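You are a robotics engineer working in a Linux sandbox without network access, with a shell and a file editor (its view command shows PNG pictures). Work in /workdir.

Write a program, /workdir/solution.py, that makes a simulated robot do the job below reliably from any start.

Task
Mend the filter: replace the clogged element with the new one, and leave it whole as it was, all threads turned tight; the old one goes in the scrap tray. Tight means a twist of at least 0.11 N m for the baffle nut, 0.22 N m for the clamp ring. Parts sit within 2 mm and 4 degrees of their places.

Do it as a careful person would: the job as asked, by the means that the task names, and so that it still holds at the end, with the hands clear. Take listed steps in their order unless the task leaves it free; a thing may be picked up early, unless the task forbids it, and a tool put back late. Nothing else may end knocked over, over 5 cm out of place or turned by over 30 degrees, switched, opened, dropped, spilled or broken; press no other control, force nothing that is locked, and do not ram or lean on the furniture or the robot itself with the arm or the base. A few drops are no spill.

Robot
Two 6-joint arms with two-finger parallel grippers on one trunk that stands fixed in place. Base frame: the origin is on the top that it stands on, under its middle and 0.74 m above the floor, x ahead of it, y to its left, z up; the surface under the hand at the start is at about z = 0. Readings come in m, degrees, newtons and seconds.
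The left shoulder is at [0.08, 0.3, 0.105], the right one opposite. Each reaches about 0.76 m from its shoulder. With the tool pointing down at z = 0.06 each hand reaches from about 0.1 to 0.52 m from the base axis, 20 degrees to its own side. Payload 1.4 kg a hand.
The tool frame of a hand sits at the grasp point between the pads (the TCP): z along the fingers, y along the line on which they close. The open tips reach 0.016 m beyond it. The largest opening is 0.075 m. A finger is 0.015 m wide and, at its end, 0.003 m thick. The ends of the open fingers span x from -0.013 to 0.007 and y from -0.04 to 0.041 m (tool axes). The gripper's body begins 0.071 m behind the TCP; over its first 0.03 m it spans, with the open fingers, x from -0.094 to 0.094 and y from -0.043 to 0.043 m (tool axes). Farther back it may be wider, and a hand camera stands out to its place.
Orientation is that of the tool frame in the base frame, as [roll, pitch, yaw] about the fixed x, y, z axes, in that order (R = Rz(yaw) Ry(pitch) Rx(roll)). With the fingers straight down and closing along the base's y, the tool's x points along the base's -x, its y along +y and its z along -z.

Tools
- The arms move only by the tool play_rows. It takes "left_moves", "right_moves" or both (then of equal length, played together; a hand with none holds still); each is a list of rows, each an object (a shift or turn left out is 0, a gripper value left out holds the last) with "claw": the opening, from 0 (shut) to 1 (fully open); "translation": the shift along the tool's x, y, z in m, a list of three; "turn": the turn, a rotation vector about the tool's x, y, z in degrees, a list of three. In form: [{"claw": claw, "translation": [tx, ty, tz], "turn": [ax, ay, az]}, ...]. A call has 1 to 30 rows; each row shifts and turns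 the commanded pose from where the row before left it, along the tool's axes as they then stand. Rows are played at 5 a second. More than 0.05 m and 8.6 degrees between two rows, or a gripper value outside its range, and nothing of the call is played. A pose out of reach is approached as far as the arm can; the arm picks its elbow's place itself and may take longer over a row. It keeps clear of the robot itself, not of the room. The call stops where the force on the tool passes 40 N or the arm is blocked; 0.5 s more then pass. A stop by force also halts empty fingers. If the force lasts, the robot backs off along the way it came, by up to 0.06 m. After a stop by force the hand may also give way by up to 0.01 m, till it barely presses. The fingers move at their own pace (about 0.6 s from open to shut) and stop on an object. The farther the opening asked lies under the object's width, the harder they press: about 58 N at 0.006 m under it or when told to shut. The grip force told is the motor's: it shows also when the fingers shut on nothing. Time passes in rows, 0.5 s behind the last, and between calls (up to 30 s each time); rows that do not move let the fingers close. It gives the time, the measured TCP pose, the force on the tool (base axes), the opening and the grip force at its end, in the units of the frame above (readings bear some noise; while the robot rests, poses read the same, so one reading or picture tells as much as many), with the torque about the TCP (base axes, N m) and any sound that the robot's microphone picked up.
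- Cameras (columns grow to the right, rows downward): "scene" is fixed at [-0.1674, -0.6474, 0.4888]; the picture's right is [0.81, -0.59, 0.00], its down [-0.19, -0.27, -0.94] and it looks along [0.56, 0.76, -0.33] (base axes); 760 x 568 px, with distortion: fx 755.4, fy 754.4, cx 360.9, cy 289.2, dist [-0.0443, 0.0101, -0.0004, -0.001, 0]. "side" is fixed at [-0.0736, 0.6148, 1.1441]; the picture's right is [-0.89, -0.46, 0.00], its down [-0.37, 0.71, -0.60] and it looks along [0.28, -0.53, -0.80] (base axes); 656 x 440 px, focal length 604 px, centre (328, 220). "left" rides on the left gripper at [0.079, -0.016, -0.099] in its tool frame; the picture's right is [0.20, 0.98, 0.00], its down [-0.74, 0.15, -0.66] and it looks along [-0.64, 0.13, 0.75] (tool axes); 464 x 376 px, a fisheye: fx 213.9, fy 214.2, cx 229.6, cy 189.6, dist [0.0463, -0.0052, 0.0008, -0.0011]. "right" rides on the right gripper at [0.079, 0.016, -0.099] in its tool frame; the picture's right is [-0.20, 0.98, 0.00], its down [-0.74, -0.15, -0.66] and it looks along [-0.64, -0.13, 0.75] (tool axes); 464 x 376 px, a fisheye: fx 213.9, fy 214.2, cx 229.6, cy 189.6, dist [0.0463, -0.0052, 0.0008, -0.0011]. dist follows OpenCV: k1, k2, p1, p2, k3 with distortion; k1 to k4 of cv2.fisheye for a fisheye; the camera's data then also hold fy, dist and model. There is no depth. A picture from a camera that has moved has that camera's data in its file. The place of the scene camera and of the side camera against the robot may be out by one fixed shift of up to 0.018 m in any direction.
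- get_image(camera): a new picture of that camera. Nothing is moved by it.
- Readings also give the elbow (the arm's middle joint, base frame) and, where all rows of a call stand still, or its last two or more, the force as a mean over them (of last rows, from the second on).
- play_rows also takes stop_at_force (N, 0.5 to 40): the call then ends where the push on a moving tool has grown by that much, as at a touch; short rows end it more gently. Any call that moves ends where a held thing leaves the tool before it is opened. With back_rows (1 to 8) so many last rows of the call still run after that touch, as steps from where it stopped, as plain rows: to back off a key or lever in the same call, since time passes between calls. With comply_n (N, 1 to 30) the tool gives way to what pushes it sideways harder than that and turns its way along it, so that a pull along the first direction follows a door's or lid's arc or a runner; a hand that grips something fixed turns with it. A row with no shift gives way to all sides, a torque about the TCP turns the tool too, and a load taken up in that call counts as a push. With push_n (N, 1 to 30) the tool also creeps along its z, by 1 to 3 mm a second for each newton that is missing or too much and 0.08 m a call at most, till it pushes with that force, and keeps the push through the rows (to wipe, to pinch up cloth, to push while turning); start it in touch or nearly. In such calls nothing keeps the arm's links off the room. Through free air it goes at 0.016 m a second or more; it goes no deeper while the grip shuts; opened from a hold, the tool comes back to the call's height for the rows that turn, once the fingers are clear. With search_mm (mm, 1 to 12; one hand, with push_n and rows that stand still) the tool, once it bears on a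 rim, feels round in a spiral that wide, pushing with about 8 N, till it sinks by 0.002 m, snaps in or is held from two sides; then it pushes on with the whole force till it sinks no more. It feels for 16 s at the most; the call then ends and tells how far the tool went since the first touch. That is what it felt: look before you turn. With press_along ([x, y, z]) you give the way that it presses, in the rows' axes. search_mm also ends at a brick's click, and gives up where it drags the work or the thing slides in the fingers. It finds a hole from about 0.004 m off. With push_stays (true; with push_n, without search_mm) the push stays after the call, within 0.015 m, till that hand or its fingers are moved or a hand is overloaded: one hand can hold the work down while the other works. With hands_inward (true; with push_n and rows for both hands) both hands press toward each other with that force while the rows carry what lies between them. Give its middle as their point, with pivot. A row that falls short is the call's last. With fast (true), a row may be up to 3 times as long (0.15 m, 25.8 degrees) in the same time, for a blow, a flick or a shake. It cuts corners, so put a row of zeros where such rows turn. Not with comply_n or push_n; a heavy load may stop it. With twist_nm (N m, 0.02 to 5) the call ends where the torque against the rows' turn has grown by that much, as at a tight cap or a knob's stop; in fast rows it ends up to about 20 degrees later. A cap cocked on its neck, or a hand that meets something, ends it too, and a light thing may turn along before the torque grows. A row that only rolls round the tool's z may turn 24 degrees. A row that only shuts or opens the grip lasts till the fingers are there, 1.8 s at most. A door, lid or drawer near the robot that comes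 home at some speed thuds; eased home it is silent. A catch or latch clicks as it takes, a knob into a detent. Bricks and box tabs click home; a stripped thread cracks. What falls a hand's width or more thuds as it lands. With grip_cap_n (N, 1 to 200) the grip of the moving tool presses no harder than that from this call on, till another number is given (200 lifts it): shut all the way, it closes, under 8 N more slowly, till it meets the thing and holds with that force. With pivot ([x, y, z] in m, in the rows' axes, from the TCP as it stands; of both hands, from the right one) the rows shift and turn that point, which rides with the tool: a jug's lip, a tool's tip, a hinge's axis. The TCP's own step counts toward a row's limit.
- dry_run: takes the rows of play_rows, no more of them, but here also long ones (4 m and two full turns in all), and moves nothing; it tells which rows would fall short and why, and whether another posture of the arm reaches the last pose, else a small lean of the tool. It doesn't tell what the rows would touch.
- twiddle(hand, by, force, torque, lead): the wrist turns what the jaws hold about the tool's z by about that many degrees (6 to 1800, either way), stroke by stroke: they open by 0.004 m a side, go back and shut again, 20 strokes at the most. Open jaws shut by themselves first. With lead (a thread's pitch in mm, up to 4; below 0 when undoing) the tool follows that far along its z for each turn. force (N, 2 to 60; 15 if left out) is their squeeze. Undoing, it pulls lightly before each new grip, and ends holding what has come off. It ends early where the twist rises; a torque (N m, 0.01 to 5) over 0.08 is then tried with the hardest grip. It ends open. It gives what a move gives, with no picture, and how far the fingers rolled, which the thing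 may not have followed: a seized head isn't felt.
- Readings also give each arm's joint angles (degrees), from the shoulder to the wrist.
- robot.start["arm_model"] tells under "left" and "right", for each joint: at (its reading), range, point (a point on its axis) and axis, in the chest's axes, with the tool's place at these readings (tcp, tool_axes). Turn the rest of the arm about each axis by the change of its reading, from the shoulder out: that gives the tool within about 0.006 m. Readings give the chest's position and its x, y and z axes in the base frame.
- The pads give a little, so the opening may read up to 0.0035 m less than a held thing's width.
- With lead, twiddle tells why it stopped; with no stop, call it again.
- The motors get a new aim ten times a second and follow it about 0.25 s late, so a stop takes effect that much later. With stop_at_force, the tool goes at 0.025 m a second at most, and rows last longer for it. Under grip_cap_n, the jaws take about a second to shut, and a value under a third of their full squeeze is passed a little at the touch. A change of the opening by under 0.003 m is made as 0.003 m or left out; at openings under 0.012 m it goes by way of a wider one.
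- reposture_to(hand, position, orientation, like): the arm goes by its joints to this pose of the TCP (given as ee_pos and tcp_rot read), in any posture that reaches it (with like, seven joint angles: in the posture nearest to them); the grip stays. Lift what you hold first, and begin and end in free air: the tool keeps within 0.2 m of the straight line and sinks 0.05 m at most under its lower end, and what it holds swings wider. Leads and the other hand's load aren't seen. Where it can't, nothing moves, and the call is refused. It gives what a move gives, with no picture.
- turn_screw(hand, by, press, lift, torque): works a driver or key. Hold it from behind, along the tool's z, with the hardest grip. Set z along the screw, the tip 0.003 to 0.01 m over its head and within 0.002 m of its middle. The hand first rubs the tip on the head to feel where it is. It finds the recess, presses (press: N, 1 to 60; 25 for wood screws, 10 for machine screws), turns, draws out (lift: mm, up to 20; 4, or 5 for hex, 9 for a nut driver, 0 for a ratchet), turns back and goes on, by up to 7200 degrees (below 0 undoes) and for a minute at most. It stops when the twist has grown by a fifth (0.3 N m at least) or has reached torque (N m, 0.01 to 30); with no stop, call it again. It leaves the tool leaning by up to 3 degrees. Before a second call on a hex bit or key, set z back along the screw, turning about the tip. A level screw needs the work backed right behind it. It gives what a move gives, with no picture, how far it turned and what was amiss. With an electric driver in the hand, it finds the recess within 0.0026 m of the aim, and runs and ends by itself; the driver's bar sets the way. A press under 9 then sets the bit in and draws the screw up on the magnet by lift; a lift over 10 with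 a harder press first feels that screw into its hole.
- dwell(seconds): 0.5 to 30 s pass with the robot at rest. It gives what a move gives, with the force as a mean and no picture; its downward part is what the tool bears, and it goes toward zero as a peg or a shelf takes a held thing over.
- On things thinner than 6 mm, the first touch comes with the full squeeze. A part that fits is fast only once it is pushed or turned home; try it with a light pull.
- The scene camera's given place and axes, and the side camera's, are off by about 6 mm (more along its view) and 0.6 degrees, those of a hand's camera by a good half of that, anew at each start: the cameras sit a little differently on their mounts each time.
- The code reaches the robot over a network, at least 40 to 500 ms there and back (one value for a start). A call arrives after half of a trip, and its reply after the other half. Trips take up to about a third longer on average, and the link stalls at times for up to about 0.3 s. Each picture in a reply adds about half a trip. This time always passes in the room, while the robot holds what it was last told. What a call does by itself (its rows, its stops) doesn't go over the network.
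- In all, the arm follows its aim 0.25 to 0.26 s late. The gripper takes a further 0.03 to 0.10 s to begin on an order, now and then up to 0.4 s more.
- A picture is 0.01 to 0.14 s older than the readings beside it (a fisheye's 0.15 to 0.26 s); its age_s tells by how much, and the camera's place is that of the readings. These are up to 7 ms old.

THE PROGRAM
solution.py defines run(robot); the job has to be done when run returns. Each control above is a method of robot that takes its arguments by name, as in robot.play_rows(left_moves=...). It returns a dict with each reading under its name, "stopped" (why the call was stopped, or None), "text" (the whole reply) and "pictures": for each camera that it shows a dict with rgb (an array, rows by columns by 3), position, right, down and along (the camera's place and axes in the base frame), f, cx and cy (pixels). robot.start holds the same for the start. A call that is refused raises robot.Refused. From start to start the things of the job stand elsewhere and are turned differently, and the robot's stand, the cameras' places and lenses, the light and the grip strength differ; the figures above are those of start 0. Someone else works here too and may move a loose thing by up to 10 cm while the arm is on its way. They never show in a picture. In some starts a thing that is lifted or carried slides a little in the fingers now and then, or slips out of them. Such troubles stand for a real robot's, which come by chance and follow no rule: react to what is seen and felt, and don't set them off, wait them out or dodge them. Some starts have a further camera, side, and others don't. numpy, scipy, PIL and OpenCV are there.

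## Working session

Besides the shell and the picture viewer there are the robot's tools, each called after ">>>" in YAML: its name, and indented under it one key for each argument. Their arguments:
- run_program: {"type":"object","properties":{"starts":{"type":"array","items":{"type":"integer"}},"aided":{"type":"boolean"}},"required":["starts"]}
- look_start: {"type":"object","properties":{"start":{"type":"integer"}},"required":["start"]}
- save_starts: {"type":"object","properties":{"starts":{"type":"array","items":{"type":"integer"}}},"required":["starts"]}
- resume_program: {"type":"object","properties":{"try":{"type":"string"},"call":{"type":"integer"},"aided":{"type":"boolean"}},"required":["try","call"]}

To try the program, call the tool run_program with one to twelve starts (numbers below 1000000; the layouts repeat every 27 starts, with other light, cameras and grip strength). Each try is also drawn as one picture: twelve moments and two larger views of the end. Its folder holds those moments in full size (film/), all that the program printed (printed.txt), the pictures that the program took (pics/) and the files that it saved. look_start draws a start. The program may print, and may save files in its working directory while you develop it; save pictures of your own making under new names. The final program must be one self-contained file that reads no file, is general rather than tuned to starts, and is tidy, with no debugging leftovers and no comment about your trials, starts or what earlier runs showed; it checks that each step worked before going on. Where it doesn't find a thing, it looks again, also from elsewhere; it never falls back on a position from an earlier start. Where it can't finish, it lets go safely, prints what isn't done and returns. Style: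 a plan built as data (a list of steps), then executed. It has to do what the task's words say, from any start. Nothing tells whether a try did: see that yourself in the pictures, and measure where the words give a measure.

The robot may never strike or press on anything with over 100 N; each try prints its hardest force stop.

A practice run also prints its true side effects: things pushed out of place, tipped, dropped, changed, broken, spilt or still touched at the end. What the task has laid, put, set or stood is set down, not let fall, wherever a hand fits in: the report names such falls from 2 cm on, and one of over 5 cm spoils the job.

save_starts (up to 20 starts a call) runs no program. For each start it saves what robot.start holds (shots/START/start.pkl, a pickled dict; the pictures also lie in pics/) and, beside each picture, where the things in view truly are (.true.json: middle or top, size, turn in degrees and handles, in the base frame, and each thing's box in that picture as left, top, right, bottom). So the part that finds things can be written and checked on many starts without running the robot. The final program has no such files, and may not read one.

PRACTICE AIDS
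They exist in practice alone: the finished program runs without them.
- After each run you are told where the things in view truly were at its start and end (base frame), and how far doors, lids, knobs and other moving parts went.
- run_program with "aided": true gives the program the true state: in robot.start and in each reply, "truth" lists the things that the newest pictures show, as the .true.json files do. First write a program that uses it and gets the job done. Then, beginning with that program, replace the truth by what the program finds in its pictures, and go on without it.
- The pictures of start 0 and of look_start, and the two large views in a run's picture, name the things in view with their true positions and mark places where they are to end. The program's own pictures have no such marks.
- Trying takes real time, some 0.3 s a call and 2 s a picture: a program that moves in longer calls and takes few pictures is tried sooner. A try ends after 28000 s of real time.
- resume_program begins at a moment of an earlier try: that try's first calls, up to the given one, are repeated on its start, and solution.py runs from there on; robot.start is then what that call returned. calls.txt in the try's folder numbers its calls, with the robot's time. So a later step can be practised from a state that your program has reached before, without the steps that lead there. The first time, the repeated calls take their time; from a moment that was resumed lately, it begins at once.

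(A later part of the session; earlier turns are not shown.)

```bash
cd /workdir && cat src/30_arm.py src/40_bench.py
```

```text
JOINTS = [0, 1, 3, 4, 5, 6]
FRICTION = np.array([0.41, 0.93, 0.88, 0.63, 0.77, 0.86])
DROOP = np.array([0.0, -0.27, -0.21, 0.0, 0.0, 0.0])
SAG = np.array([0.0, 0.11, 0.22, 0.45, 0.0, 0.0])
BACKLASH = np.array([0.1, 0.03, 0.03, 0.05, 0.1, 0.15])
SLOP = np.array([0.07, 0.05, 0.05, 0.13, 0.13, 0.15])
# The arm's errors: joint zeros (6), sag of the three pitch joints (3), base shift (3), camera mount (6), backlash (6).
ERROR_SPREAD = np.r_[4, 1.5, 1.5, 3, 3, 3, 0.05, 0.08, 0.2, 15, 15, 1.0, 5, 5, 5, 1.5, 1.5, 1.5, [0.08] * 6]


class Trouble(Exception):
    """A step can't go on as it is."""


class Dropped(Trouble):
    """The held part has left the fingers."""


class Chain:
    """The arm as its motors read it."""

    def __init__(self, start, side):
        model, chest = start["arm_model"][side], np.array(start["chest position"])
        self.home = np.array(model["at"])[JOINTS]
        self.range = np.array(model["range"])[JOINTS]
        self.points = np.array(model["point"])[JOINTS] + chest
        self.axes = unit(np.array(model["axis"])[JOINTS])
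        self.tool = Frame(np.array(model["tcp"]) + chest, Rotation.from_matrix(np.array(model["tool_axes"]).T).as_matrix())

    def links(self, q):
        R, t, axes, points = np.eye(3), np.zeros(3), [], []
        for axis, point, angle in zip(self.axes, self.points, q - self.home):
            axes.append(R @ axis)
            points.append(R @ point + t)
            R = R @ turn(axis * angle)
            t = points[-1] - R @ point
        return Frame(t, R) @ self.tool, np.array(axes), np.array(points)

    def pose(self, q):
        return self.links(q)[0]

    def solve(self, frame, seed):
        q = np.array(seed, float)
        for _ in range(30):
            tool, axes, points = self.links(q)
            miss = np.r_[frame.p - tool.p, np.radians(turn_of(frame.R @ tool.R.T))]
            if norm(miss) < 2e-5:
                return q
            slope = np.vstack([np.cross(axes, tool.p - points).T, axes.T])
            step = np.degrees(np.linalg.solve(slope.T @ slope + 1e-6 * np.eye(6), slope.T @ miss))
            q += step / max(1, np.abs(step).max() / 25)
        return None

    def allows(self, q, margin):
        return q is not None and bool(np.all(q > self.range[:, 0] + margin) and np.all(q < self.range[:, 1] - margin))

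    def weight(self, q):
        """Gravity's rough torque on each joint."""
        tool, axes, points = self.links(q)
        masses = np.array([0, 1.2, 1.0, 0.5, 0, 0.9])
        middles = np.array([points[0], points[1:3].mean(0), points[2:4].mean(0), points[4], points[4],
                            tool.place([-0.04, 0, -0.12])])
        mass, moment = np.cumsum(masses[::-1])[::-1], np.cumsum((masses[:, None] * middles)[::-1], 0)[::-1]
        return (np.cross(moment - mass[:, None] * points, -9.8 * UP) * axes).sum(1)


class Arm:
    """One arm, calibrated by its camera. All frames that it takes and gives are true ones."""

    def __init__(self, robot, side):
        self.robot, self.side = robot, side
        self.chain = Chain(robot.start, side)
        self.inward = -np.sign(self.chain.points[0, 1])
        self.errors, self.slop = np.zeros(len(ERROR_SPREAD)), np.zeros(6)
        self.band, self.droop = FRICTION.copy(), DROOP.copy()
        self.fixes, self.finger_fixes = [], []
        self.motors, self.flank = self.chain.home, np.zeros(6)
        self.command, self.aim_known, self.hold = None, False, None
        self.read(robot.start)
        first = View(robot.start["pictures"][side])
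        self.built_mount = self.chain.pose(self.motors).inverse() @ Frame(first.t, first.R)
        self.note_fingers(first)
        self.resting = self.reach(self.stance(self.around(0.2, -10, 0.19), 12))

    def read(self, reply):
        self.reply = reply
        told = Frame(reply[self.side + "_ee_pos"],
                     Rotation.from_euler("xyz", reply[self.side + "_tcp_rot"], degrees=True).as_matrix())
        angles = np.array(reply[self.side + "_joint angles"])[JOINTS]
        exact = self.chain.solve(told, angles)
        self.track(angles if exact is None else exact)
        self.opening = reply[self.side + "_opening"]
        if self.hold and ("left the tool" in (reply["stopped"] or "") or self.opening < self.hold.part.width - 8 * MM):
            part, self.hold, self.aim_known = self.hold.part, None, False
            raise Dropped("the %s slipped out of the fingers" % part.name)
        return reply

    def track(self, motors):
        """Follow which flank of its gear each joint lies on (-1 to 1)."""
        self.flank = np.clip(self.flank + (motors - self.motors) / 0.15, -1, 1)
        self.motors = motors

    @property
    def shoulder(self):
        return (self.chain.points[0] + self.errors[9:12] * MM) * [1, 1, 0]

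    @property
    def backlash(self):
        return BACKLASH + self.errors[18:]

    @property
    def q(self):
        return self.motors - self.backlash * self.flank

    # Calibration

    def bent(self, q, errors, weight=None):
        weight = self.chain.weight(q) if weight is None else weight
        return q + errors[:6] + (SAG + np.r_[0, errors[6:9], 0, 0]) * weight

    def skeleton(self, q):
        """The tool's true frame and the true places of the joints."""
        tool, _, points = self.chain.links(self.bent(q, self.errors) + self.slop)
        return tool.shifted(self.errors[9:12] * MM), points + self.errors[9:12] * MM

    def pose(self, q=None):
        return self.skeleton(self.q if q is None else q)[0]

    def mount(self, errors=None):
        return nudged(self.built_mount, (self.errors if errors is None else errors)[12:18])

    def joints(self, frame, seed=None):
        """The readings at which the tool truly has this frame, or None."""
        seed = self.q if seed is None else seed
        true = self.chain.solve(frame.shifted(-self.errors[9:12] * MM), self.bent(seed, self.errors))
        if true is None:
            return None
        q = true - self.errors[:6]
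        for _ in range(2):
            q = q + true - self.slop - self.bent(q, self.errors)
        return q

    def note_fingers(self, view):
        stood = Frame(view.t, view.R)
        view.stand(self.built_mount)
        fix = fit_fingers(view, self.opening)
        view.stand(stood)
        if fix:
            self.finger_fixes.append(fix)
            self.calibrate()

    def camera_slope(self, q):
        """How the camera is nudged by a degree at each joint."""
        tool, axes, points = self.chain.links(self.bent(q, self.errors))
        return np.vstack([np.cross(axes, tool.place(self.mount().p) - points).T * np.radians(1) / MM, 4 * axes.T])

    def note_fix(self, camera, information):
        """Take a measured camera frame into the arm's model; what it leaves is the gears' present slop."""
        slope = self.camera_slope(self.q) * SLOP
        own = np.linalg.inv(4 * information + 1e-4 * np.eye(6)) + 0.15 ** 2 * np.eye(6)
        trust = np.linalg.inv(own + slope @ slope.T)
        self.fixes.append((self.motors, self.flank, self.chain.weight(self.q), camera, np.linalg.cholesky(trust).T))
        self.slop = np.zeros(6)
        self.calibrate()
        self.slop = SLOP * (slope.T @ trust @ gap(camera, self.pose() @ self.mount()))

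    def calibrate(self):
        def residual(errors):
            mount = self.mount(errors)
            parts = [errors / ERROR_SPREAD]
            for camera, information in self.finger_fixes:
                parts.append(np.linalg.cholesky(information + 1e-6 * np.eye(6)).T @ gap(camera, mount))
            for motors, flank, weight, camera, root in self.fixes:
                q = motors - (BACKLASH + errors[18:]) * flank
                tool = self.chain.pose(self.bent(q, errors, weight)).shifted(errors[9:12] * MM)
                parts.append(root @ gap(camera, tool @ mount))
            return np.concatenate(parts)

        for _ in range(3 if len(self.fixes) < 6 else 1):
            error, slope = jacobian(residual, self.errors, 1e-3)
            self.errors = self.errors - np.linalg.lstsq(slope, error, rcond=None)[0]

    def look(self):
        self.read(self.robot.dwell(seconds=0.5))
        view = View(self.robot.get_image(camera=self.side)["pictures"][self.side])
        tool = self.pose()
        view.stand(tool @ self.mount())
        view.hand = [tool.place(solid) for solid in fingers(FINGER_BULK, self.opening) + [PALM]]
        view.load = [(tool @ self.hold.frame).place(self.hold.part.points)] if self.hold else []
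        return view

    # Motion

    def relax(self):
        """Aim the motors at where the arm is, so that the aim is known and nothing is strained."""
        self.command = self.motors + self.droop
        aim = self.chain.pose(self.command)
        try:
            self.read(self.robot.reposture_to(
                hand=self.side, position=aim.p.tolist(), like=np.insert(self.command, 2, 0).tolist(),
                orientation=Rotation.from_matrix(aim.R).as_euler("xyz", degrees=True).tolist()))
            self.aim_known = True
        except self.robot.Refused:
            self.aim_known = False

    def rows(self, commands):
        rows, last = [], self.command
        for command in commands:
            before, after = self.chain.pose(last), self.chain.pose(command)
            count = int(max(norm(after.p - before.p) / 0.045, norm(turn_of(after.R @ before.R.T)) / 8.3)) + 1
            for k in range(1, count + 1):
                after = self.chain.pose(last + (command - last) * k / count)
                step = before.inverse() @ after
                rows.append(({"translation": step.p.tolist(), "turn": turn_of(step.R).tolist()}, last + (command - last) * k / count))
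                before = after
            last = command
        return rows

    def lead(self, path):
        """The aims that take the joints through these readings, each led by its friction.

        Also gives the way that each joint goes last, and where it turns to go that way.
        """
        if not self.aim_known:
            self.relax()
        commands, command, at, way, turned = [], self.command, self.q, np.zeros(6), self.motors
        for q in path:
            moves = np.abs(q - at) > 0.08
            turned = np.where(moves & (np.sign(q - at) == -way), at + way * self.backlash, turned)
            way = np.where(moves, np.sign(q - at), way)
            command = np.where(moves, q + way * (self.band + self.backlash) + self.droop, command)
            command = np.clip(command, self.chain.range[:, 0] + 0.8, self.chain.range[:, 1] - 0.8)
            at = np.where(moves, q, at)
            commands.append(command)
        return commands, way, turned

    def follow(self, path, free=True):
        """Take the joints through these readings. A free move, which touches nothing, comes to rest and teaches the friction."""
        commands, way, turned = self.lead(path)
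        start, flank, rows = self.motors, self.flank, self.rows(commands + commands[-1:] * (3 if free else 1))
        for k in range(0, len(rows), 30):
            self.command = rows[k:k + 30][-1][1]
            reply = self.read(self.robot.play_rows(**{self.side + "_moves": [row for row, _ in rows[k:k + 30]]}))
            if reply["stopped"] or "out of reach" in reply["text"]:
                self.aim_known = False
                raise Trouble("the %s arm was held up (%s)" % (self.side, reply["stopped"] or "out of reach"))
        self.flank = np.clip(np.clip(flank + (turned - start) / 0.15, -1, 1) + (self.motors - turned) / 0.15, -1, 1)
        if free and self.aim_known:
            if np.abs(self.q - path[-1]).max() > 3:
                self.aim_known = False
                raise Trouble("the %s arm fell short of its aim" % self.side)
            surprise = np.clip(self.command - self.motors - way * self.band - self.droop, -0.8, 0.8)
            surprise *= way * (self.motors - turned) > 0.5
            self.droop += 0.2 * surprise
            self.band = np.clip(self.band + 0.12 * way * surprise, 0.6 * FRICTION, 1.8 * FRICTION)

    def may_follow(self, path):
        """Ask the robot whether it would keep clear of itself on this path."""
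        commands = self.lead(path)[0]
        marks = np.unique(np.linspace(0, len(path) - 1, 28).round().astype(int))
        frames = [self.chain.pose(q) for q in [self.command] + [commands[k] for k in marks]]
        steps = [before.inverse() @ after for before, after in zip(frames, frames[1:])]
        rows = [{"translation": step.p.tolist(), "turn": turn_of(step.R).tolist()} for step in steps]
        return "every row is in reach" in self.robot.dry_run(**{self.side + "_moves": rows})["text"]

    def reach(self, frame, seed=None, margin=2.0):
        """The readings for a frame, with the elbow up and so far within the joints' ranges, or None."""
        if seed is None:
            seed = np.array([bearing(frame.p - self.shoulder), 25, 85, 60, 90, 0])
            seed[5] = wrap(seed[0] - bearing(np.cross(frame.R[:, 1], UP)))
        q = self.joints(frame, seed)
        return q if self.chain.allows(q, margin) else None

    def path_through(self, frames):
        path, q = [], self.q
        for frame in frames:
            q = self.reach(frame, q, 0.5)
            if q is None:
                raise Trouble("a pose is out of the %s arm's reach" % self.side)
            path.append(q)
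        return path

    def line(self, goal, step=0.006, free=True):
        here = self.pose()
        count = int(max(norm(goal.p - here.p) / step, norm(turn_of(goal.R @ here.R.T)) / 6)) + 1
        self.follow(self.path_through([here.toward(goal, k / count) for k in range(1, count + 1)]), free)

    def settle(self, goal, within=0.7 * MM):
        """Trim till the tool rests on the goal."""
        for _ in range(4):
            if norm(self.pose().p - goal.p) < within and norm(turn_of(self.pose().R @ goal.R.T)) < 1:
                break
            self.line(goal)

    def claw(self, opening, force=40):
        row = {"claw": float(np.clip(opening / OPEN, 0, 1))}
        self.read(self.robot.play_rows(**{self.side + "_moves": [row]}, grip_cap_n=force))

    def stance(self, point, lean=0.0, roll=0.0, offset=(0, 0, 0)):
        """The tool's frame when its own point at this offset lies on a point of the room.

        The fingers point down, lean away from the shoulder, and the whole is then rolled about the upright.
        """
        R = about_z(bearing(point - self.shoulder) + roll) @ turn([0, -lean, 0]) @ TOOL_DOWN
        return Frame(point - R @ offset, R)

    def around(self, radius, heading, z):
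        """A point so far from the shoulder, at a heading counted towards the other arm."""
        return self.shoulder + about_z(heading * self.inward) @ [radius, 0, z]


def finger_balls():
    """Spheres (x, y, z, radius) that fill the finger on the +y side of a shut gripper."""
    balls = []
    for z in (14.5, 8, 1, -7, -15, -24, -34, -45, -56):
        back, thick = np.interp(-z, [-16, 24, 62], [-5.6, -38, -84]), np.interp(-z, [-16, 24, 62], [3, 9, 22])
        balls += [[x, thick / 2, z, thick / 2] for x in np.linspace(back + thick / 3, 7 - thick / 3, int(2.5 - back / 12))]
    return np.array(balls) * MM


FINGER_BALLS = finger_balls()
HAND_BALLS = np.vstack([np.c_[box(np.linspace(-84, 2, 6), np.linspace(-55, 55, 7), [-73, -88]), [11] * 84],
                        [[-44, 0, -120, 40], [-44, 0, -155, 40], [15, 0, -122, 14], [45, 0, -115, 14]]]) * MM


class Solid:
    """A box of these half sizes, or a cylinder about z of this radius and half height."""

    def __init__(self, frame, *half):
        self.frame, self.half = frame, np.array(half, float)

    def distance(self, points):
        local = self.frame.local(points)
        if len(self.half) == 2:
            local = np.stack([np.hypot(local[..., 0], local[..., 1]), local[..., 2]], -1)
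        out = np.abs(local) - self.half
        return np.linalg.norm(np.maximum(out, 0), axis=-1) + np.minimum(out.max(-1), 0)

    def corners(self):
        if len(self.half) == 2:
            return self.frame.place(lathe([(self.half[0], s * self.half[1]) for s in (-1, 1)], 16))
        return self.frame.place(box(*[(-h, h) for h in self.half]))


def solids_on(frame, shapes):
    """Solids from (middle, half sizes) in mm, in a frame."""
    return [Solid(frame @ Frame(np.array(middle) * MM), *np.array(half) * MM) for middle, half in shapes]


def from_line(points, start, end):
    share = np.clip((points - start) @ (end - start) / norm(end - start) ** 2, 0, 1)
    return np.linalg.norm(points - start - share[..., None] * (end - start), axis=-1)


def hand_balls(arm, opening):
    """Spheres that fill the hand, in the tool's frame."""
    camera = [np.r_[arm.built_mount.p + [5 * MM, 0, -7 * MM], 22 * MM]]
    return np.vstack([(FINGER_BALLS + [0, opening / 2, 0, 0]) * [1, side, 1, 1] for side in (-1, 1)] + [HAND_BALLS, camera])


def between(start, goal):
    count = int(np.abs((goal - start) / [3.5, 3.5, 3.5, 5, 5, 6]).max()) + 1
    return [start + (goal - start) * k / count for k in range(1, count + 1)]


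def ladder(arm, q, top=0.25):
    """Readings on the way straight up. The hand leans out where it can't reach otherwise."""
    tool, path = arm.pose(q), [q]
    across = np.cross(unit((tool.p - arm.shoulder) * [1, 1, 0]), UP)
    while tool.p[2] < top:
        for tilt in range(0, 13, 3):
            above = tool.shifted(0.012 * UP).turned(tilt * across)
            q = arm.reach(above, path[-1])
            if q is not None:
                break
        else:
            break
        tool = above
        path.append(q)
    return path


class Hold:
    """A part in the fingers: its middle in the tool's frame, and the tool's lean at which it has the tilt wanted."""

    def __init__(self, part, middle, lean, tilt=0.0):
        self.part, self.middle, self.lean, self.tilt = part, middle, lean, tilt

    @property
    def frame(self):
        return Frame(self.middle, (turn([0, -self.lean - self.tilt, 0]) @ TOOL_DOWN).T)

    def stance(self, arm, point, roll):
        return arm.stance(point, self.lean, roll, self.middle)


def hold_of(part, tool, frame, tilt=0.0):
    axis = frame.R[:, 2] @ tool.R
    angle = float(np.degrees(np.arctan2(-axis[0], -axis[2])))
    if part in (OLD, NEW):
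        angle = wrap(2 * angle) / 2
    return Hold(part, tool.local(frame.p), angle - np.copysign(tilt, angle), np.copysign(tilt, angle))


HEAD = [((0, 0, 24), (33, 31, 21)), ((0, 0, 23), (11, 64, 11)), ((0, 0, 51), (25, 6)), ((0, 0, 79), (4, 22))]
LEAFLET_STAND = [((335, 0, 51), (120, 232, 51))]
TRAY_WALLS = [((s * 64, 0, 15), (2, 50, 15)) for s in (-1, 1)] + [((0, s * 49, 15), (65, 2, 15)) for s in (-1, 1)]
TRUNK_FOOT = [((-90, 0, 22), (56, 22)), ((-90, 0, 65), (46, 22))]
MARGIN = 12 * MM


class Bench:
    """What is known of the bench: the filter's site, the tray, and the frame of each part that isn't held."""

    def __init__(self, arms):
        self.arms, self.site, self.tray, self.places = arms, None, None, {}

    def axis(self, z):
        return self.site.p + z * UP

    def between_shoulders(self):
        return np.mean([arm.shoulder for arm in self.arms], 0)

    def floors(self):
        plate = solids_on(self.site, [((0, 0, 1.5), (50, 75, 1.5))]) if self.site else []
        return plate + (solids_on(self.tray, [((0, 0, 2), (65, 50, 2))]) if self.tray else [])

    def solids(self, skip=()):
        solids = solids_on(Frame(self.between_shoulders()), TRUNK_FOOT)
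        solids += [Solid(Frame(arm.shoulder + 0.06 * UP), 0.045, 0.06) for arm in self.arms]
        if self.site:
            solids += solids_on(self.site, HEAD + LEAFLET_STAND)
            solids.append(Solid(self.site @ Frame([0.326, 0, 0.234], turn([0, 36, 0])), 0.012, 0.215, 0.17))
        if self.tray:
            solids += solids_on(self.tray, TRAY_WALLS)
        return solids + self.loose(skip)

    def loose(self, skip):
        return [solid for part, frame in self.places.items() if part not in skip for solid in solids_on(frame, part.shapes)]

    def gaps(self, arm, path, opening, hold=None, skip=()):
        """At each reading of a path, the arm's least gap to the things about it, and to what they stand on.

        The other arm is taken to be at rest.
        """
        own = hand_balls(arm, opening)
        if hold:
            own = np.vstack([own, np.c_[hold.frame.place(hold.part.points), np.zeros(len(hold.part.points))]])
        trunk = self.between_shoulders() + [[-0.09, 0, 0], [-0.16, 0, 0.4]]
        other = self.arms[arm is self.arms[0]]
        far_tool, far = other.skeleton(other.resting)
        bars = [(*trunk, 0.048), (far[1], far[2], 0.05), (far[2], far[3], 0.05), (far[3], far_tool.place([-0.02, 0, -0.05]), 0.11)]
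        balls, selves = [], []
        for q in path:
            tool, joints = arm.skeleton(q)
            hand = tool.place(own[:, :3])
            selves.append(min((from_line(hand, *ends) - own[:, 3]).min() for ends in ((arm.shoulder, joints[1]), joints[1:3])))
            balls.append(np.vstack([hand, np.linspace(joints[2], joints[3], 6), joints[4]]))
        balls, radii = np.array(balls), np.r_[own[:, 3], [0.04] * 7]
        things = [solid.distance(balls) for solid in self.solids(skip)] + [from_line(balls, a, b) - r for a, b, r in bars]
        floors = [solid.distance(balls) for solid in self.floors()] + [balls[..., 2]]
        return (np.minimum((np.min(things, 0) - radii).min(1), np.array(selves) - 0.048),
                (np.min(floors, 0) - radii - 7 * MM * (radii > 6 * MM)).min(1))

    def route(self, arm, goal, opening):
        """The lowest clear path to these readings: up, across and down. None if there is none."""
        def gaps(path):
            return self.gaps(arm, path, opening, arm.hold)

        def clear_part(rungs):
            things = gaps(rungs)[0]
            blocked = np.flatnonzero(things < min(things[0], 4 * MM) - 2 * MM)
            return rungs[:blocked[0]] if len(blocked) else rungs

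        up, down = (clear_part(ladder(arm, q)) for q in (arm.q, goal))
        heights = [[arm.pose(q).p[2] for q in rungs] for rungs in (up, down)]
        tucked = arm.reach(arm.stance(arm.around(0.22, (arm.q[0] + goal[0]) / 2 * arm.inward, 0.22), 20))
        for vias in ([], [tucked]):
            for z in np.arange(min(heights[0][0], heights[1][0]), 0.26, 0.012):
                i, j = (min(np.searchsorted(h, z), len(h) - 1) for h in heights)
                marks = [up[i]] + vias + [down[j]]
                across = [up[i]] + [q for a, b in zip(marks, marks[1:]) for q in between(a, b)]
                if np.min(gaps(across)) > MARGIN:
                    return up[1:i + 1] + across + down[j::-1]
        return None
```

```bash
cd /workdir && sed -n 1,330p src/50_job.py
```

```text
class Thread:
    """A threaded part and how the hand turns it: in strokes between two rolls, going round the filter's axis."""

    def __init__(self, part, pitch, turns, lean, rolls, offset, step, twist):
        self.part, self.pitch, self.turns, self.rolls, self.step, self.twist = part, pitch * MM, turns, rolls, step, twist
        self.hold = Hold(part, np.array(offset) * MM, lean)
        self.loose = part.home + self.pitch * turns


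RING_THREAD = Thread(RING, 2, 3, -18, (-130, -45), (-1, 0, 11), 6, 0.55)
NUT_THREAD = Thread(NUT, 1, 6, 0, (-100, 100), (0, 0, 10), 8, 0.3)


class Goal:
    """Where a part's middle is to go, at what tilt, from how far above, and the arms and rolls that may bring it there."""

    def __init__(self, point, over, arms, tilt=0, rolls=(0, 30, -30, 60, -60, 90, -90, 120, -120, 150, -150, 180)):
        self.point, self.over, self.arms, self.tilt, self.rolls = point, over, arms, tilt, rolls


UPRIGHT = 12
# Where a hand looks round from: radius, heading, height, lean.
LOOKOUTS = [(0.22, heading, 0.2, 14) for heading in (75, 40, 5)]
FURTHER_LOOKOUTS = [(radius, heading, 0.19, 14) for radius in (0.3, 0.18) for heading in (-30, 0, 25, 50, 75, 95)]


class Job:
    def __init__(self, robot):
        self.robot, self.arms = robot, [Arm(robot, side) for side in ("right", "left")]
        self.bench = Bench(self.arms)
        self.main = self.active = self.arms[0]

    # Moving and looking

    def lookout(self, arm, radius, heading, z, lean, roll=0):
        return arm.stance(arm.around(radius, heading, z), lean, roll * arm.inward)

    def go(self, arm, goal, opening):
        path = None if goal is None else self.bench.route(arm, goal, opening)
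        if path is None or not arm.may_follow(path):
            return False
        arm.follow(path)
        return True

    def rest(self, arm):
        if np.abs(arm.q - arm.resting).max() > 5 and not self.go(arm, arm.resting, arm.opening):
            raise Trouble("the %s arm finds no clear way back" % arm.side)

    def try_travel(self, arm, frame, opening=None):
        """Put the other arm at rest and go there by a clear path, if there is one."""
        self.rest(self.arms[arm is self.arms[0]])
        self.active = arm
        if opening and arm.opening < opening - 3 * MM:
            arm.claw(opening)
        if not self.go(arm, arm.reach(frame), arm.opening):
            return False
        if opening and arm.opening > opening + 3 * MM:
            arm.claw(opening)
        return True

    def travel(self, arm, frame, opening=None):
        if not self.try_travel(arm, frame, opening):
            raise Trouble("the %s arm finds no clear way" % arm.side)

    def look(self, arm):
        """A picture from the hand. Where it shows the filter's plate, that trues the arm up."""
        view = arm.look()
        if len(arm.fixes) < 2:
            seen = find_plate(view)
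            if seen is None:
                return view
            self.bench.site = self.bench.site or seen
            view.stand(self.bench.site @ seen.inverse() @ Frame(view.t, view.R))
        fix = fit_plate(view, self.bench.site, (9, 5, 2.5, 2) if len(arm.fixes) < 4 else (4, 2.5, 2))
        if fix:
            arm.note_fix(*fix)
        view.stand(arm.pose() @ arm.mount())
        return view

    def rides(self, part, frame):
        """Whether this is the upright bowl with the ring round its foot."""
        return part is BOWL and RING not in self.bench.places and tilt_of(frame) < UPRIGHT

    def trace(self, view, part, guess, least=0.2):
        """A part that rests on the bench near a guess, or None."""
        looks = [DRAIN, RING_STANDING] if self.rides(part, guess) else part.looks
        frame, share = fit_looks([view], looks, shift_looks([view], looks, guess, 14), (4, 4, 1.5, 0, 0, 4), (4, 2.5, 2))
        return frame if share > 0.5 and contrast([view], looks, frame)[0] > least else None

    def hints(self, view, part, z):
        """Points at this height where a view shows the part's colour and nothing else is known to be."""
        others = [solid.corners() for solid in self.bench.solids([part])]
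        points = [view.on_level(pixel, z) for pixel in patches(view, part.looks[0])]
        return [point for point in points if not view.covered(point[None], others)[0]]

    def spot(self, view, part):
        """A part that stands upright anywhere on the bench, or None."""
        middle = part.looks[0].middle
        seen = (self.trace(view, part, Frame(point - middle), 0.4) for point in self.hints(view, part, part.half + middle[2]))
        return next(filter(None, seen), None)

    def examine(self, parts, near):
        """Look at the bench round a point from several sides, and note those of the parts that lie there anyhow."""
        views = []
        for arm in sorted(self.arms, key=lambda arm: norm(near - arm.shoulder)):
            away = (near - arm.shoulder)[:2]
            place = np.clip(norm(away), 0.2, 0.33), bearing(away) * arm.inward
            for roll in (0, 70, -70) if len(views) < 2 else ():
                if any(self.try_travel(arm, self.lookout(arm, *place, z, 12, roll), OPEN) for z in (0.13, 0.16, 0.19)):
                    views.append(self.look(arm))
        for part in parts:
            if part not in self.bench.places:
                solids = solids_on(self.bench.site, HEAD[:2] + LEAFLET_STAND) + self.bench.loose([BOWL, RING])
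                points = [point for point in meeting_points(views, part.looks[0])
                          if min(solid.distance(point) for solid in solids) > 2 * MM]
                frame = find_pose(views, part, sorted(points, key=lambda point: norm(point - near))[:4])
                if frame is not None:
                    self.bench.places[part] = frame
        return all(part in self.bench.places for part in parts)

    def note_tray(self, view, least):
        tray, share = find_tray(view, self.bench.tray)
        if share > least:
            self.bench.tray = tray
        return share

    def search(self, found):
        """Look round with either hand till found(view) is true."""
        for lookouts in (LOOKOUTS, FURTHER_LOOKOUTS):
            for arm in sorted(self.arms, key=lambda arm: arm is not self.main):
                for lookout in lookouts:
                    if self.try_travel(arm, self.lookout(arm, *lookout)) and found(self.look(arm)):
                        return True
        return False

    def locate(self, part):
        """A part's frame. One that is lost is sought under the hand first, and then all over the bench."""
        parts, tried = [BOWL, RING] if part is BOWL else [part], [self.active.pose().p * [1, 1, 0]]

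        def found(view):
            for point in [point for one in parts if one not in self.bench.places for point in self.hints(view, one, 0.02)]:
                if min(norm(point - before) for before in tried) > 0.05:
                    tried.append(point)
                    if self.examine(parts, point):
                        return True
            return False

        if part not in self.bench.places and not self.examine(parts, tried[0]) and not self.search(found):
            raise Trouble("the %s is nowhere to be seen" % " and the ".join(one.name for one in parts if one not in self.bench.places))
        return self.bench.places[part]

    def find_tray(self):
        if not self.search(lambda view: self.note_tray(view, 0.3) > 0.3):
            raise Trouble("the scrap tray is nowhere to be seen")

    # Getting to know the bench

    def draw_back(self):
        for arm in self.arms:
            arm.follow(between(arm.q, arm.resting))

    def calibrate(self, arm):
        """Find the filter with this hand and look at its plate from several sides."""
        for heading in (45, 70, 20, 95):
            if not arm.fixes:
                arm.follow(between(arm.q, arm.reach(self.lookout(arm, 0.22, heading, 0.2, 14))))
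                view = self.look(arm)
        if not arm.fixes:
            raise Trouble("the %s hand doesn't find the filter" % arm.side)
        for part in (RING, BOWL, NUT, OLD):
            self.bench.places[part] = Frame(self.bench.axis(part.home))
        for most, aside, z, lean, roll in ((0.26, 0, 0.2, 14, 0), (0.29, -18, 0.19, 12, 25), (0.36, 0, 0.19, 16, 70),
                                           (0.36, 0, 0.18, 16, 0), (0.36, 0, 0.19, 16, -70)):
            away = self.bench.site.p - arm.shoulder
            if self.try_travel(arm, self.lookout(arm, min(most, norm(away)), bearing(away) * arm.inward + aside, z, lean, roll)):
                view = self.look(arm)
                if len(arm.finger_fixes) < 3:
                    arm.note_fingers(view)
        if len(arm.fixes) < 4:
            raise Trouble("the %s hand sees too little of the filter" % arm.side)

    def survey(self):
        tray_share = 0.3
        for arm in self.arms:
            self.rest(self.arms[arm is self.arms[0]])
            self.calibrate(arm)
            for lookout in LOOKOUTS:
                if self.try_travel(arm, self.lookout(arm, *lookout)):
                    view = self.look(arm)
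                    tray_share = max(tray_share, self.note_tray(view, tray_share))
                    frame, known = self.spot(view, NEW), self.bench.places.get(NEW)
                    if frame is not None and (known is None or norm(frame.p - view.t) < 0.35):
                        self.bench.places[NEW] = frame
        self.main = min(self.arms, key=lambda arm: norm(self.bench.site.p - arm.shoulder) - 0.02 * arm.inward)
        self.locate(NEW)
        if self.bench.tray is None:
            self.find_tray()

    # Taking and setting down

    def on_filter(self, frame):
        return norm((frame.p - self.bench.site.p)[:2]) < 0.015

    def landing(self, arm, hold, goal):
        """The roll at which the arm can best set a held part on its goal, or None."""
        best = 3 * MM, None
        for roll in goal.rolls:
            path = [arm.reach(hold.stance(arm, goal.point + rise * UP, roll)) for rise in (0, goal.over)]
            if not any(q is None for q in path):
                things, floors = self.bench.gaps(arm, path, hold.part.opening, skip=[hold.part])
                if min(things.min(), 8 * MM) > best[0] and floors.min() > -5 * MM:
                    best = min(things.min(), 8 * MM), roll
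        return best[1]

    def closings(self, arm, part, frame):
        """The tool's frames at which the fingers close on a part, in groups that hold it alike, each with a cost."""
        if tilt_of(frame) < UPRIGHT:
            return [[(2 * rank + 0.03 * abs(roll), arm.stance(frame.p + part.rise * UP, lean, roll)) for roll in range(-100, 101, 10)]
                    for rank, lean in enumerate(part.leans)]
        axis, groups = frame.R[:, 2], []
        headings = [range(0, 360, 20)] if tilt_of(frame) > 180 - UPRIGHT else [[bearing(axis)], [bearing(axis) + 180]]
        for alike, lean, (rank, spot), back in product(headings, range(-50, 56, 5), enumerate(part.spots), (0, 5, 10)):
            turns = [about_z(heading) @ turn([0, -lean, 0]) @ TOOL_DOWN for heading in alike]
            groups.append([(2 * rank + 0.3 * back + 0.003 * lean ** 2, Frame(frame.p + spot * axis - back * MM * R[:, 2], R)) for R in turns])
        return groups

    def grasps(self, part, frame, goal):
        """Ways to take a part from which it can be brought to the goal, as (arm, tool's frame), best first."""
        ways, skip = [], [part, RING] if part is BOWL and tilt_of(frame) < UPRIGHT else [part]
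        for arm in goal.arms:
            stretch = max(0.3, *(norm((point - arm.shoulder)[:2]) for point in (frame.p, goal.point)))
            for group in self.closings(arm, part, frame):
                hold, fit = hold_of(part, group[0][1], frame, goal.tilt), []
                for cost, tool in group if abs(hold.lean) < 66 else ():
                    path = [arm.reach(tool), arm.reach(self.hover(part, frame, tool))]
                    if all(q is not None for q in path):
                        things, floors = self.bench.gaps(arm, path, part.opening, skip=skip)
                        if things.min() > 2 * MM and floors.min() > 0:
                            fit.append((min(things.min() / MM, 25) - cost - 0.003 * hold.lean ** 2 - 60 * stretch, arm, tool))
                if fit and self.landing(arm, hold, goal) is not None:
                    ways += fit
        return [way[1:] for way in sorted(ways, key=lambda way: -way[0])]

    def hover(self, part, frame, tool):
        return tool.shifted((frame.place(part.points)[:, 2].max() + 0.03 - tool.p[2]) * UP)

    def approach(self, part, frame, ways):
        for arm, tool in ways[:30]:
            if self.try_travel(arm, self.hover(part, frame, tool), part.opening):
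                return arm, tool
        raise Trouble("no hand can get at the %s" % part.name)

    def confirm(self, arm, part):
        """Look for a part where it is thought to be, and note where it is. False if it isn't about there."""
        view, known = self.look(arm), self.bench.places[part]
        if self.on_filter(known):
            return True
        del self.bench.places[part]
        seen = self.trace(view, part, known) or tilt_of(known) < UPRIGHT and self.spot(view, part)
        if seen:
            self.bench.places[part] = seen
        elif part is BOWL:
            self.bench.places.pop(RING, None)
        return bool(seen) and norm(seen.p - known.p) < 0.01

    def grip(self, arm, part, force):
        arm.claw(0, force)
        if abs(arm.opening - part.width) > 4 * MM:
            arm.claw(part.opening)
            raise Trouble("the fingers missed the %s" % part.name)

    def holder(self, part):
        return next((arm for arm in self.arms if arm.hold and arm.hold.part is part), None)

    def pick(self, part, ways, tilt):
        """Pick a part up in one of these ways, unless it turns out to be elsewhere."""
        frame = self.bench.places[part]
        arm, tool = self.approach(part, frame, ways)

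        def aim():
            return self.bench.places[part] @ frame.inverse() @ tool if tilt_of(frame) > UPRIGHT else tool.shifted(self.bench.places[part].p - frame.p)

        if self.confirm(arm, part):
            arm.line(aim())
            if self.confirm(arm, part):
                arm.settle(aim(), 1.2 * MM)
                self.grip(arm, part, part.force)
                return self.lift(arm, part, tilt)
            arm.line(self.hover(part, frame, tool))

    def lift(self, arm, part, tilt=0):
        """Take the gripped part over and draw it straight up."""
        frame, tool, ring = self.bench.places.pop(part), arm.pose(), self.bench.places.get(RING)
        arm.hold = hold_of(part, tool, frame, tilt)
        arm.hold.middle[1] = 0
        if part is BOWL and ring and from_line(ring.p, *frame.place([-0.05 * UP, 0.05 * UP])) < 0.015:
            del self.bench.places[RING]
        rise = max(part.clear - frame.p[2], 0.005) if self.on_filter(frame) else 0.015
        arm.line(tool.shifted(rise * UP))

    def take(self, part, goal):
        """Get a part into a hand that can bring it to the goal, by way of the bench where need be. Returns the arm."""
        for _ in range(8):
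            if self.holder(part):
                return self.holder(part)
            frame = self.locate(part)
            ways = self.grasps(part, frame, goal) if tilt_of(frame) < UPRIGHT else []
            if ways:
                self.pick(part, ways, 0)
            else:
                self.set_aside(part)
        raise Trouble("the %s can't be taken up" % part.name)

    def refit(self, arm):
        """See how the part now sits in the fingers."""
        view, hold, tool = self.look(arm), arm.hold, arm.pose()
        looks = [DRAIN, RING_HANGING] if self.rides(hold.part, tool @ hold.frame) else hold.part.near
        seen, share = fit_looks([view], looks, tool @ hold.frame, (2, 0.5, 2, 0, 3, 0), (8, 4, 2.5, 2), tool.R)
        if share > 0.55:
            arm.hold = hold_of(hold.part, tool, seen, abs(hold.tilt))
        return view

    def carry(self, arm, goal):
        """Bring the held part over its goal. Returns the roll."""
        roll = self.landing(arm, arm.hold, goal)
        if roll is None:
            raise Trouble("the %s can't be brought to its place" % arm.hold.part.name)
        self.travel(arm, arm.hold.stance(arm, goal.point + goal.over * UP, roll))
        return roll
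```

```bash
cd /workdir && sed -n 330,600p src/50_job.py; cat src/60_plan.py
```

```text
    def release(self, arm, point):
        part, frame, arm.hold = arm.hold.part, arm.pose() @ arm.hold.frame, None
        self.bench.places[part] = Frame(point, frame.R) if tilt_of(frame) > 45 else Frame(point)
        arm.claw(part.opening)

    def set_down(self, arm, goal, roll):
        part, turned = arm.hold.part, arm.hold.tilt or abs(arm.hold.lean) > 38
        arm.line(arm.hold.stance(arm, goal.point + 0.008 * UP, roll))
        arm.line(arm.hold.stance(arm, goal.point - 0.002 * UP, roll), 0.003, free=False)
        self.release(arm, goal.point)
        arm.line(self.hover(part, self.bench.places[part], arm.pose()))
        if turned:
            del self.bench.places[part]
        else:
            self.confirm(arm, part)
        self.locate(part)

    def parkings(self, part, tilt):
        """Free places on the bench that are handy for the main arm, those near the filter first."""
        bench, goals = self.bench, []
        points = np.array([self.main.around(radius, heading, part.rests_at(tilt)) for radius in np.arange(0.25, 0.34, 0.02)
                           for heading in range(-60, 100, 4)])
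        points = points[solids_on(Frame(bench.between_shoulders()), TRUNK_FOOT)[0].distance(points * [1, 1, 0]) > 0.085]
        room = np.min([solid.distance(points) for solid in bench.solids([part]) + bench.floors()], 0)
        for loose in [frame for frame in (bench.tray, bench.places.get(NEW)) if frame and not self.on_filter(frame) and part is not NEW]:
            room = np.minimum(room, 0.55 * np.linalg.norm(points - loose.p, axis=1))
        merit = 6 * np.minimum(room, 0.1) - np.linalg.norm(points - bench.site.p, axis=1)
        for k in np.argsort(-merit):
            if room[k] > 0.04 and all(norm(points[k] - goal.point) > 0.05 for goal in goals):
                goals.append(Goal(points[k], 0.045, self.arms, tilt))
        return goals[:8]

    def set_aside(self, part):
        """Put a part on a free place of the bench, as near to upright as a hand can turn it."""
        for _ in range(4):
            if not self.holder(part):
                frame = self.locate(part)
                tilts = [tilt for tilt in (0, 10, 90, 102) if not tilt or tilt < tilt_of(frame) - 20]
                options = ((self.grasps(part, frame, goal), tilt) for tilt in tilts for goal in self.parkings(part, tilt))
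                self.pick(part, *next((option for option in options if option[0]), ([], 0)))
        arm = self.holder(part)
        goals = self.parkings(part, abs(arm.hold.tilt)) if arm else []
        goal = next((goal for goal in goals if self.landing(arm, arm.hold, goal) is not None), None)
        if goal is None:
            raise Trouble("the %s can't be set aside" % part.name)
        roll = self.carry(arm, goal)
        self.refit(arm)
        self.set_down(arm, goal, roll)

    def scrap(self, part):
        def goal():
            return Goal(self.bench.tray.p + (0.004 + part.half) * UP, 0.045, self.arms)

        arm = self.take(part, goal())
        for _ in range(4):
            aim = goal()
            roll = self.carry(arm, aim)
            if self.note_tray(self.refit(arm), 0.25) <= 0.25:
                self.find_tray()
            elif norm(goal().point - aim.point) < 0.012:
                self.set_down(arm, aim, roll)
                break
        if self.holder(part) or np.any(np.abs(self.bench.tray.local(self.bench.places[part].p)) > [0.055, 0.04, 0.03]):
            raise Trouble("the %s isn't in the scrap tray" % part.name)

    # Putting parts on the filter

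    def feel(self, arm, z, roll):
        """Lower the held part to this height on the filter's axis, circling where it comes to rest above that."""
        hold, axis = arm.hold, self.bench.axis(z - 3 * MM)

        def down():
            return arm.pose().place(hold.middle)[2] < z + 2.2 * MM

        if arm.pose().place(hold.middle)[2] > z + 0.02:
            arm.line(hold.stance(arm, axis + 0.013 * UP, roll), 0.005, free=False)
        arm.line(hold.stance(arm, axis, roll), 0.003, free=False)
        for radius in (1.2, 2.2, 3.2, 4.2):
            if down():
                return
            circle = [axis + about_z(angle) @ [radius * MM, 0, 0] for angle in range(0, 361, 30)]
            arm.follow(arm.path_through([hold.stance(arm, point, roll) for point in circle + [axis]]), free=False)
        if not down():
            arm.line(hold.stance(arm, self.bench.axis(hold.part.clear), roll))
            raise Trouble("the %s doesn't go down into its place" % hold.part.name)

    def insert(self, part, goal):
        """Bring a part on to the filter's axis and down as far as it goes. Returns the arm and its roll."""
        arm = self.take(part, goal)
        roll = self.carry(arm, goal)
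        self.refit(arm)
        arm.settle(arm.hold.stance(arm, self.bench.axis(part.clear), roll))
        for z in part.stages:
            self.feel(arm, z, roll)
        return arm, roll

    def measure(self, arm, part, z):
        """The height of a part on the filter's axis near this one, or None if it isn't seen there."""
        for _ in range(3):
            seen, share = fit_looks([self.look(arm)], part.near, Frame(self.bench.axis(z)), (0.3, 0.3, 6, 0, 0, 0), (10, 5, 3, 2))
            if share > 0.55:
                self.bench.places[part] = Frame(self.bench.axis(seen.p[2]))
                return seen.p[2]
            arm.follow(ladder(arm, arm.q)[:3])
        return None

    def mount(self, part):
        seat = part.stages[-1]
        arm, _ = self.insert(part, Goal(self.bench.axis(seat), part.clear - seat, self.arms))
        self.release(arm, self.bench.axis(seat))
        arm.line(arm.pose().shifted(0.02 * UP))
        z = self.measure(arm, part, seat)
        if z is None:
            del self.bench.places[part]
        if z is None or z > seat + 2.5 * MM:
            raise Trouble("the %s doesn't sit in its place" % part.name)

    def mount_ring(self):
        """The ring has come along with the bowl, unless the two have fallen apart."""
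        if RING in self.bench.places or self.measure(self.active, RING, RING_THREAD.loose) is None:
            self.mount(RING)
        self.bench.places[RING] = Frame(self.bench.axis(RING_THREAD.loose))

    # Threads

    def height(self, part):
        return self.bench.places[part].p[2]

    def orbit(self, hold, rolls, heights, free=False):
        arm, count = self.main, int(abs(rolls[1] - rolls[0]) / 7) + 2
        marks = np.linspace((rolls[0], heights[0]), (rolls[1], heights[1]), count)[1:]
        arm.follow(arm.path_through([hold.stance(arm, self.bench.axis(z), roll) for roll, z in marks]), free)

    def sweep(self, thread):
        """The roll at which the hand comes to a threaded part, and the two ends of the strokes that it can reach."""
        arm = self.main
        ends = [-90 * arm.inward if thread.hold.lean else 90] * 3
        low, high = sorted(np.array(thread.rolls) * arm.inward)
        for end, step in ((1, -5), (2, 5)):
            while low <= ends[end] + step <= high and not any(
                    arm.reach(thread.hold.stance(arm, self.bench.axis(z), ends[end] + step)) is None
                    for z in (thread.part.home, thread.loose + 0.01)):
                ends[end] += step
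        if ends[2] - ends[1] < 25:
            raise Trouble("the hand has no room to turn the %s" % thread.part.name)
        return ends

    def enter(self, thread, undoing):
        """Bring the open fingers round a threaded part, ready for a stroke. Returns the strokes' ends."""
        arm, z = self.main, self.height(thread.part)
        way_in, low, high = self.sweep(thread)
        self.travel(arm, thread.hold.stance(arm, self.bench.axis(z + 0.01), way_in), thread.part.opening)
        self.look(arm)
        self.orbit(thread.hold, (way_in, low if undoing else high), (z + 0.01, z), free=True)
        self.look(arm)
        arm.settle(thread.hold.stance(arm, self.bench.axis(z), low if undoing else high))
        return low, high

    def stroke(self, thread, start, end, press=0.0, hold=None):
        before = self.height(thread.part)
        after = np.clip(before + thread.pitch * (end - start) / 360, thread.part.home, thread.loose)
        self.orbit(hold or thread.hold, (start, end), (before - press, after - press))
        self.bench.places[thread.part] = Frame(self.bench.axis(after))

    def swing_back(self, thread, start, end):
        self.main.claw(thread.part.opening)
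        self.orbit(thread.hold, (start, end), [self.height(thread.part)] * 2, free=True)

    def comes_off(self):
        """Pull lightly on the gripped part, and lower it again. True if it came along."""
        arm = self.main
        before = arm.pose()
        arm.line(before.shifted(0.014 * UP), free=False)
        off = arm.pose().p[2] - before.p[2] > 7 * MM and arm.reply[arm.side + "_contact_force"][2] > -8
        arm.line(before, free=False)
        return off

    def undo(self, thread):
        arm, part = self.main, thread.part
        low, high = self.enter(thread, undoing=True)
        for count in range(int(540 * thread.turns / (high - low))):
            self.grip(arm, part, 40 if count == 0 or self.height(part) >= thread.loose else 25)
            self.stroke(thread, low, high)
            if self.height(part) > thread.loose - thread.pitch / 4 and self.comes_off():
                self.bench.places[part] = Frame(self.bench.axis(thread.loose))
                return self.lift(arm, part) if part is NUT else arm.claw(part.opening)
            self.swing_back(thread, high, low)
        raise Trouble("the %s doesn't come off its thread" % part.name)

    def start_nut(self):
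        thread = NUT_THREAD
        low, high = self.sweep(thread)[1:]
        goal = Goal(self.bench.axis(thread.loose), NUT.clear - thread.loose, [self.main], rolls=(high - 10, high - 25))
        arm, roll = self.insert(NUT, goal)
        hold, arm.hold = arm.hold, None
        self.bench.places[NUT] = Frame(goal.point)
        self.stroke(thread, roll, low + 10, 3 * MM, hold)
        off = self.comes_off()
        arm.claw(NUT.opening)
        if off:
            self.bench.places[NUT] = Frame(goal.point)
            raise Trouble("the baffle nut doesn't catch its thread")

    def start_ring(self):
        thread = RING_THREAD
        low, high = self.enter(thread, undoing=False)
        for count in range(10):
            self.grip(self.main, RING, 20)
            self.stroke(thread, high, low, 2 * MM)
            if count and not self.comes_off():
                return self.main.claw(RING.opening)
            if count:
                self.bench.places[RING] = Frame(self.bench.axis(thread.loose))
            self.swing_back(thread, low, high)
        raise Trouble("the clamp ring doesn't catch its thread")

    def tighten(self, thread):
        """Run a part down with a grip that slips before harm is done, then turn it on in steps till the twist is up."""
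        arm, part = self.main, thread.part
        low, high = self.enter(thread, undoing=False)
        while (left := (self.height(part) - part.home) / thread.pitch * 360 - 40) > 15:
            end = max(low, high - left)
            self.grip(arm, part, 6)
            self.stroke(thread, high, end)
            self.swing_back(thread, end, high)
        idle = 0.25
        for _ in range(int(540 / (high - low))):
            self.grip(arm, part, 28)
            for roll in np.arange(high, low + thread.step - 1, -thread.step):
                self.stroke(thread, roll, roll - thread.step)
                twist = arm.reply[arm.side + "_torque"][2]
                if twist > max(idle, 0.05) + thread.twist:
                    arm.claw(part.opening)
                    return arm.line(arm.pose().shifted(0.012 * UP))
                idle = min(idle, twist)
            self.swing_back(thread, roll - thread.step, high)
        raise Trouble("the %s doesn't come tight" % part.name)

    def check_seat(self, thread):
        part = thread.part
        z = self.measure(self.main, part, part.home)
        if z is None:
            raise Trouble("the %s isn't seen in its place" % part.name)
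        if z > part.home + 2.5 * MM:
            self.tighten(thread)
            raise Trouble("the %s stood %.0f mm high" % (part.name, (z - part.home) / MM))

    # Trouble and the end

    def recover(self):
        """Get the hands free and up, setting down what they hold."""
        for arm in self.arms:
            if arm.hold:
                self.set_aside(arm.hold.part)
            if arm.reply[arm.side + "_finger_force"] > 2:
                arm.claw(arm.opening + 0.02)
            arm.follow(ladder(arm, arm.q, 0.14))

    def withdraw(self):
        for arm in self.arms:
            self.rest(arm)


PLAN = [
    ("draw the hands back", Job.draw_back),
    ("find the filter, the scrap tray and the new element", Job.survey),
    ("undo the clamp ring", Job.undo, RING_THREAD),
    ("set the bowl and the ring aside", Job.set_aside, BOWL),
    ("undo the baffle nut", Job.undo, NUT_THREAD),
    ("set the baffle nut aside", Job.set_aside, NUT),
    ("put the clogged element in the scrap tray", Job.scrap, OLD),
    ("put the new element on the stem", Job.mount, NEW),
    ("start the baffle nut on its thread", Job.start_nut),
    ("tighten the baffle nut", Job.tighten, NUT_THREAD),
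    ("see that the baffle nut is down", Job.check_seat, NUT_THREAD),
    ("put the bowl back", Job.mount, BOWL),
    ("have the clamp ring round the bowl", Job.mount_ring),
    ("start the clamp ring on its thread", Job.start_ring),
    ("tighten the clamp ring", Job.tighten, RING_THREAD),
    ("see that the clamp ring is down", Job.check_seat, RING_THREAD),
    ("take the hands clear", Job.withdraw),
]
ATTEMPTS = 6


def perform(job, words, action, *things):
    """Carry out one step, going on from what is then found if it meets trouble."""
    for attempt in range(ATTEMPTS):
        try:
            if attempt:
                job.recover()
            action(job, *things)
            return True
        except (Trouble, job.robot.Refused) as trouble:
            print("Trying to %s: %s." % (words, trouble))
    return False


def run(robot):
    job = Job(robot)
    for number, step in enumerate(PLAN):
        if not perform(job, *step):
            perform(job, "let go", Job.recover)
            perform(job, *PLAN[-1])
            print("Not done: %s." % "; ".join(words for words, *_ in PLAN[number:-1] or PLAN[-1:]))
            return
    print("The filter is mended.")
```

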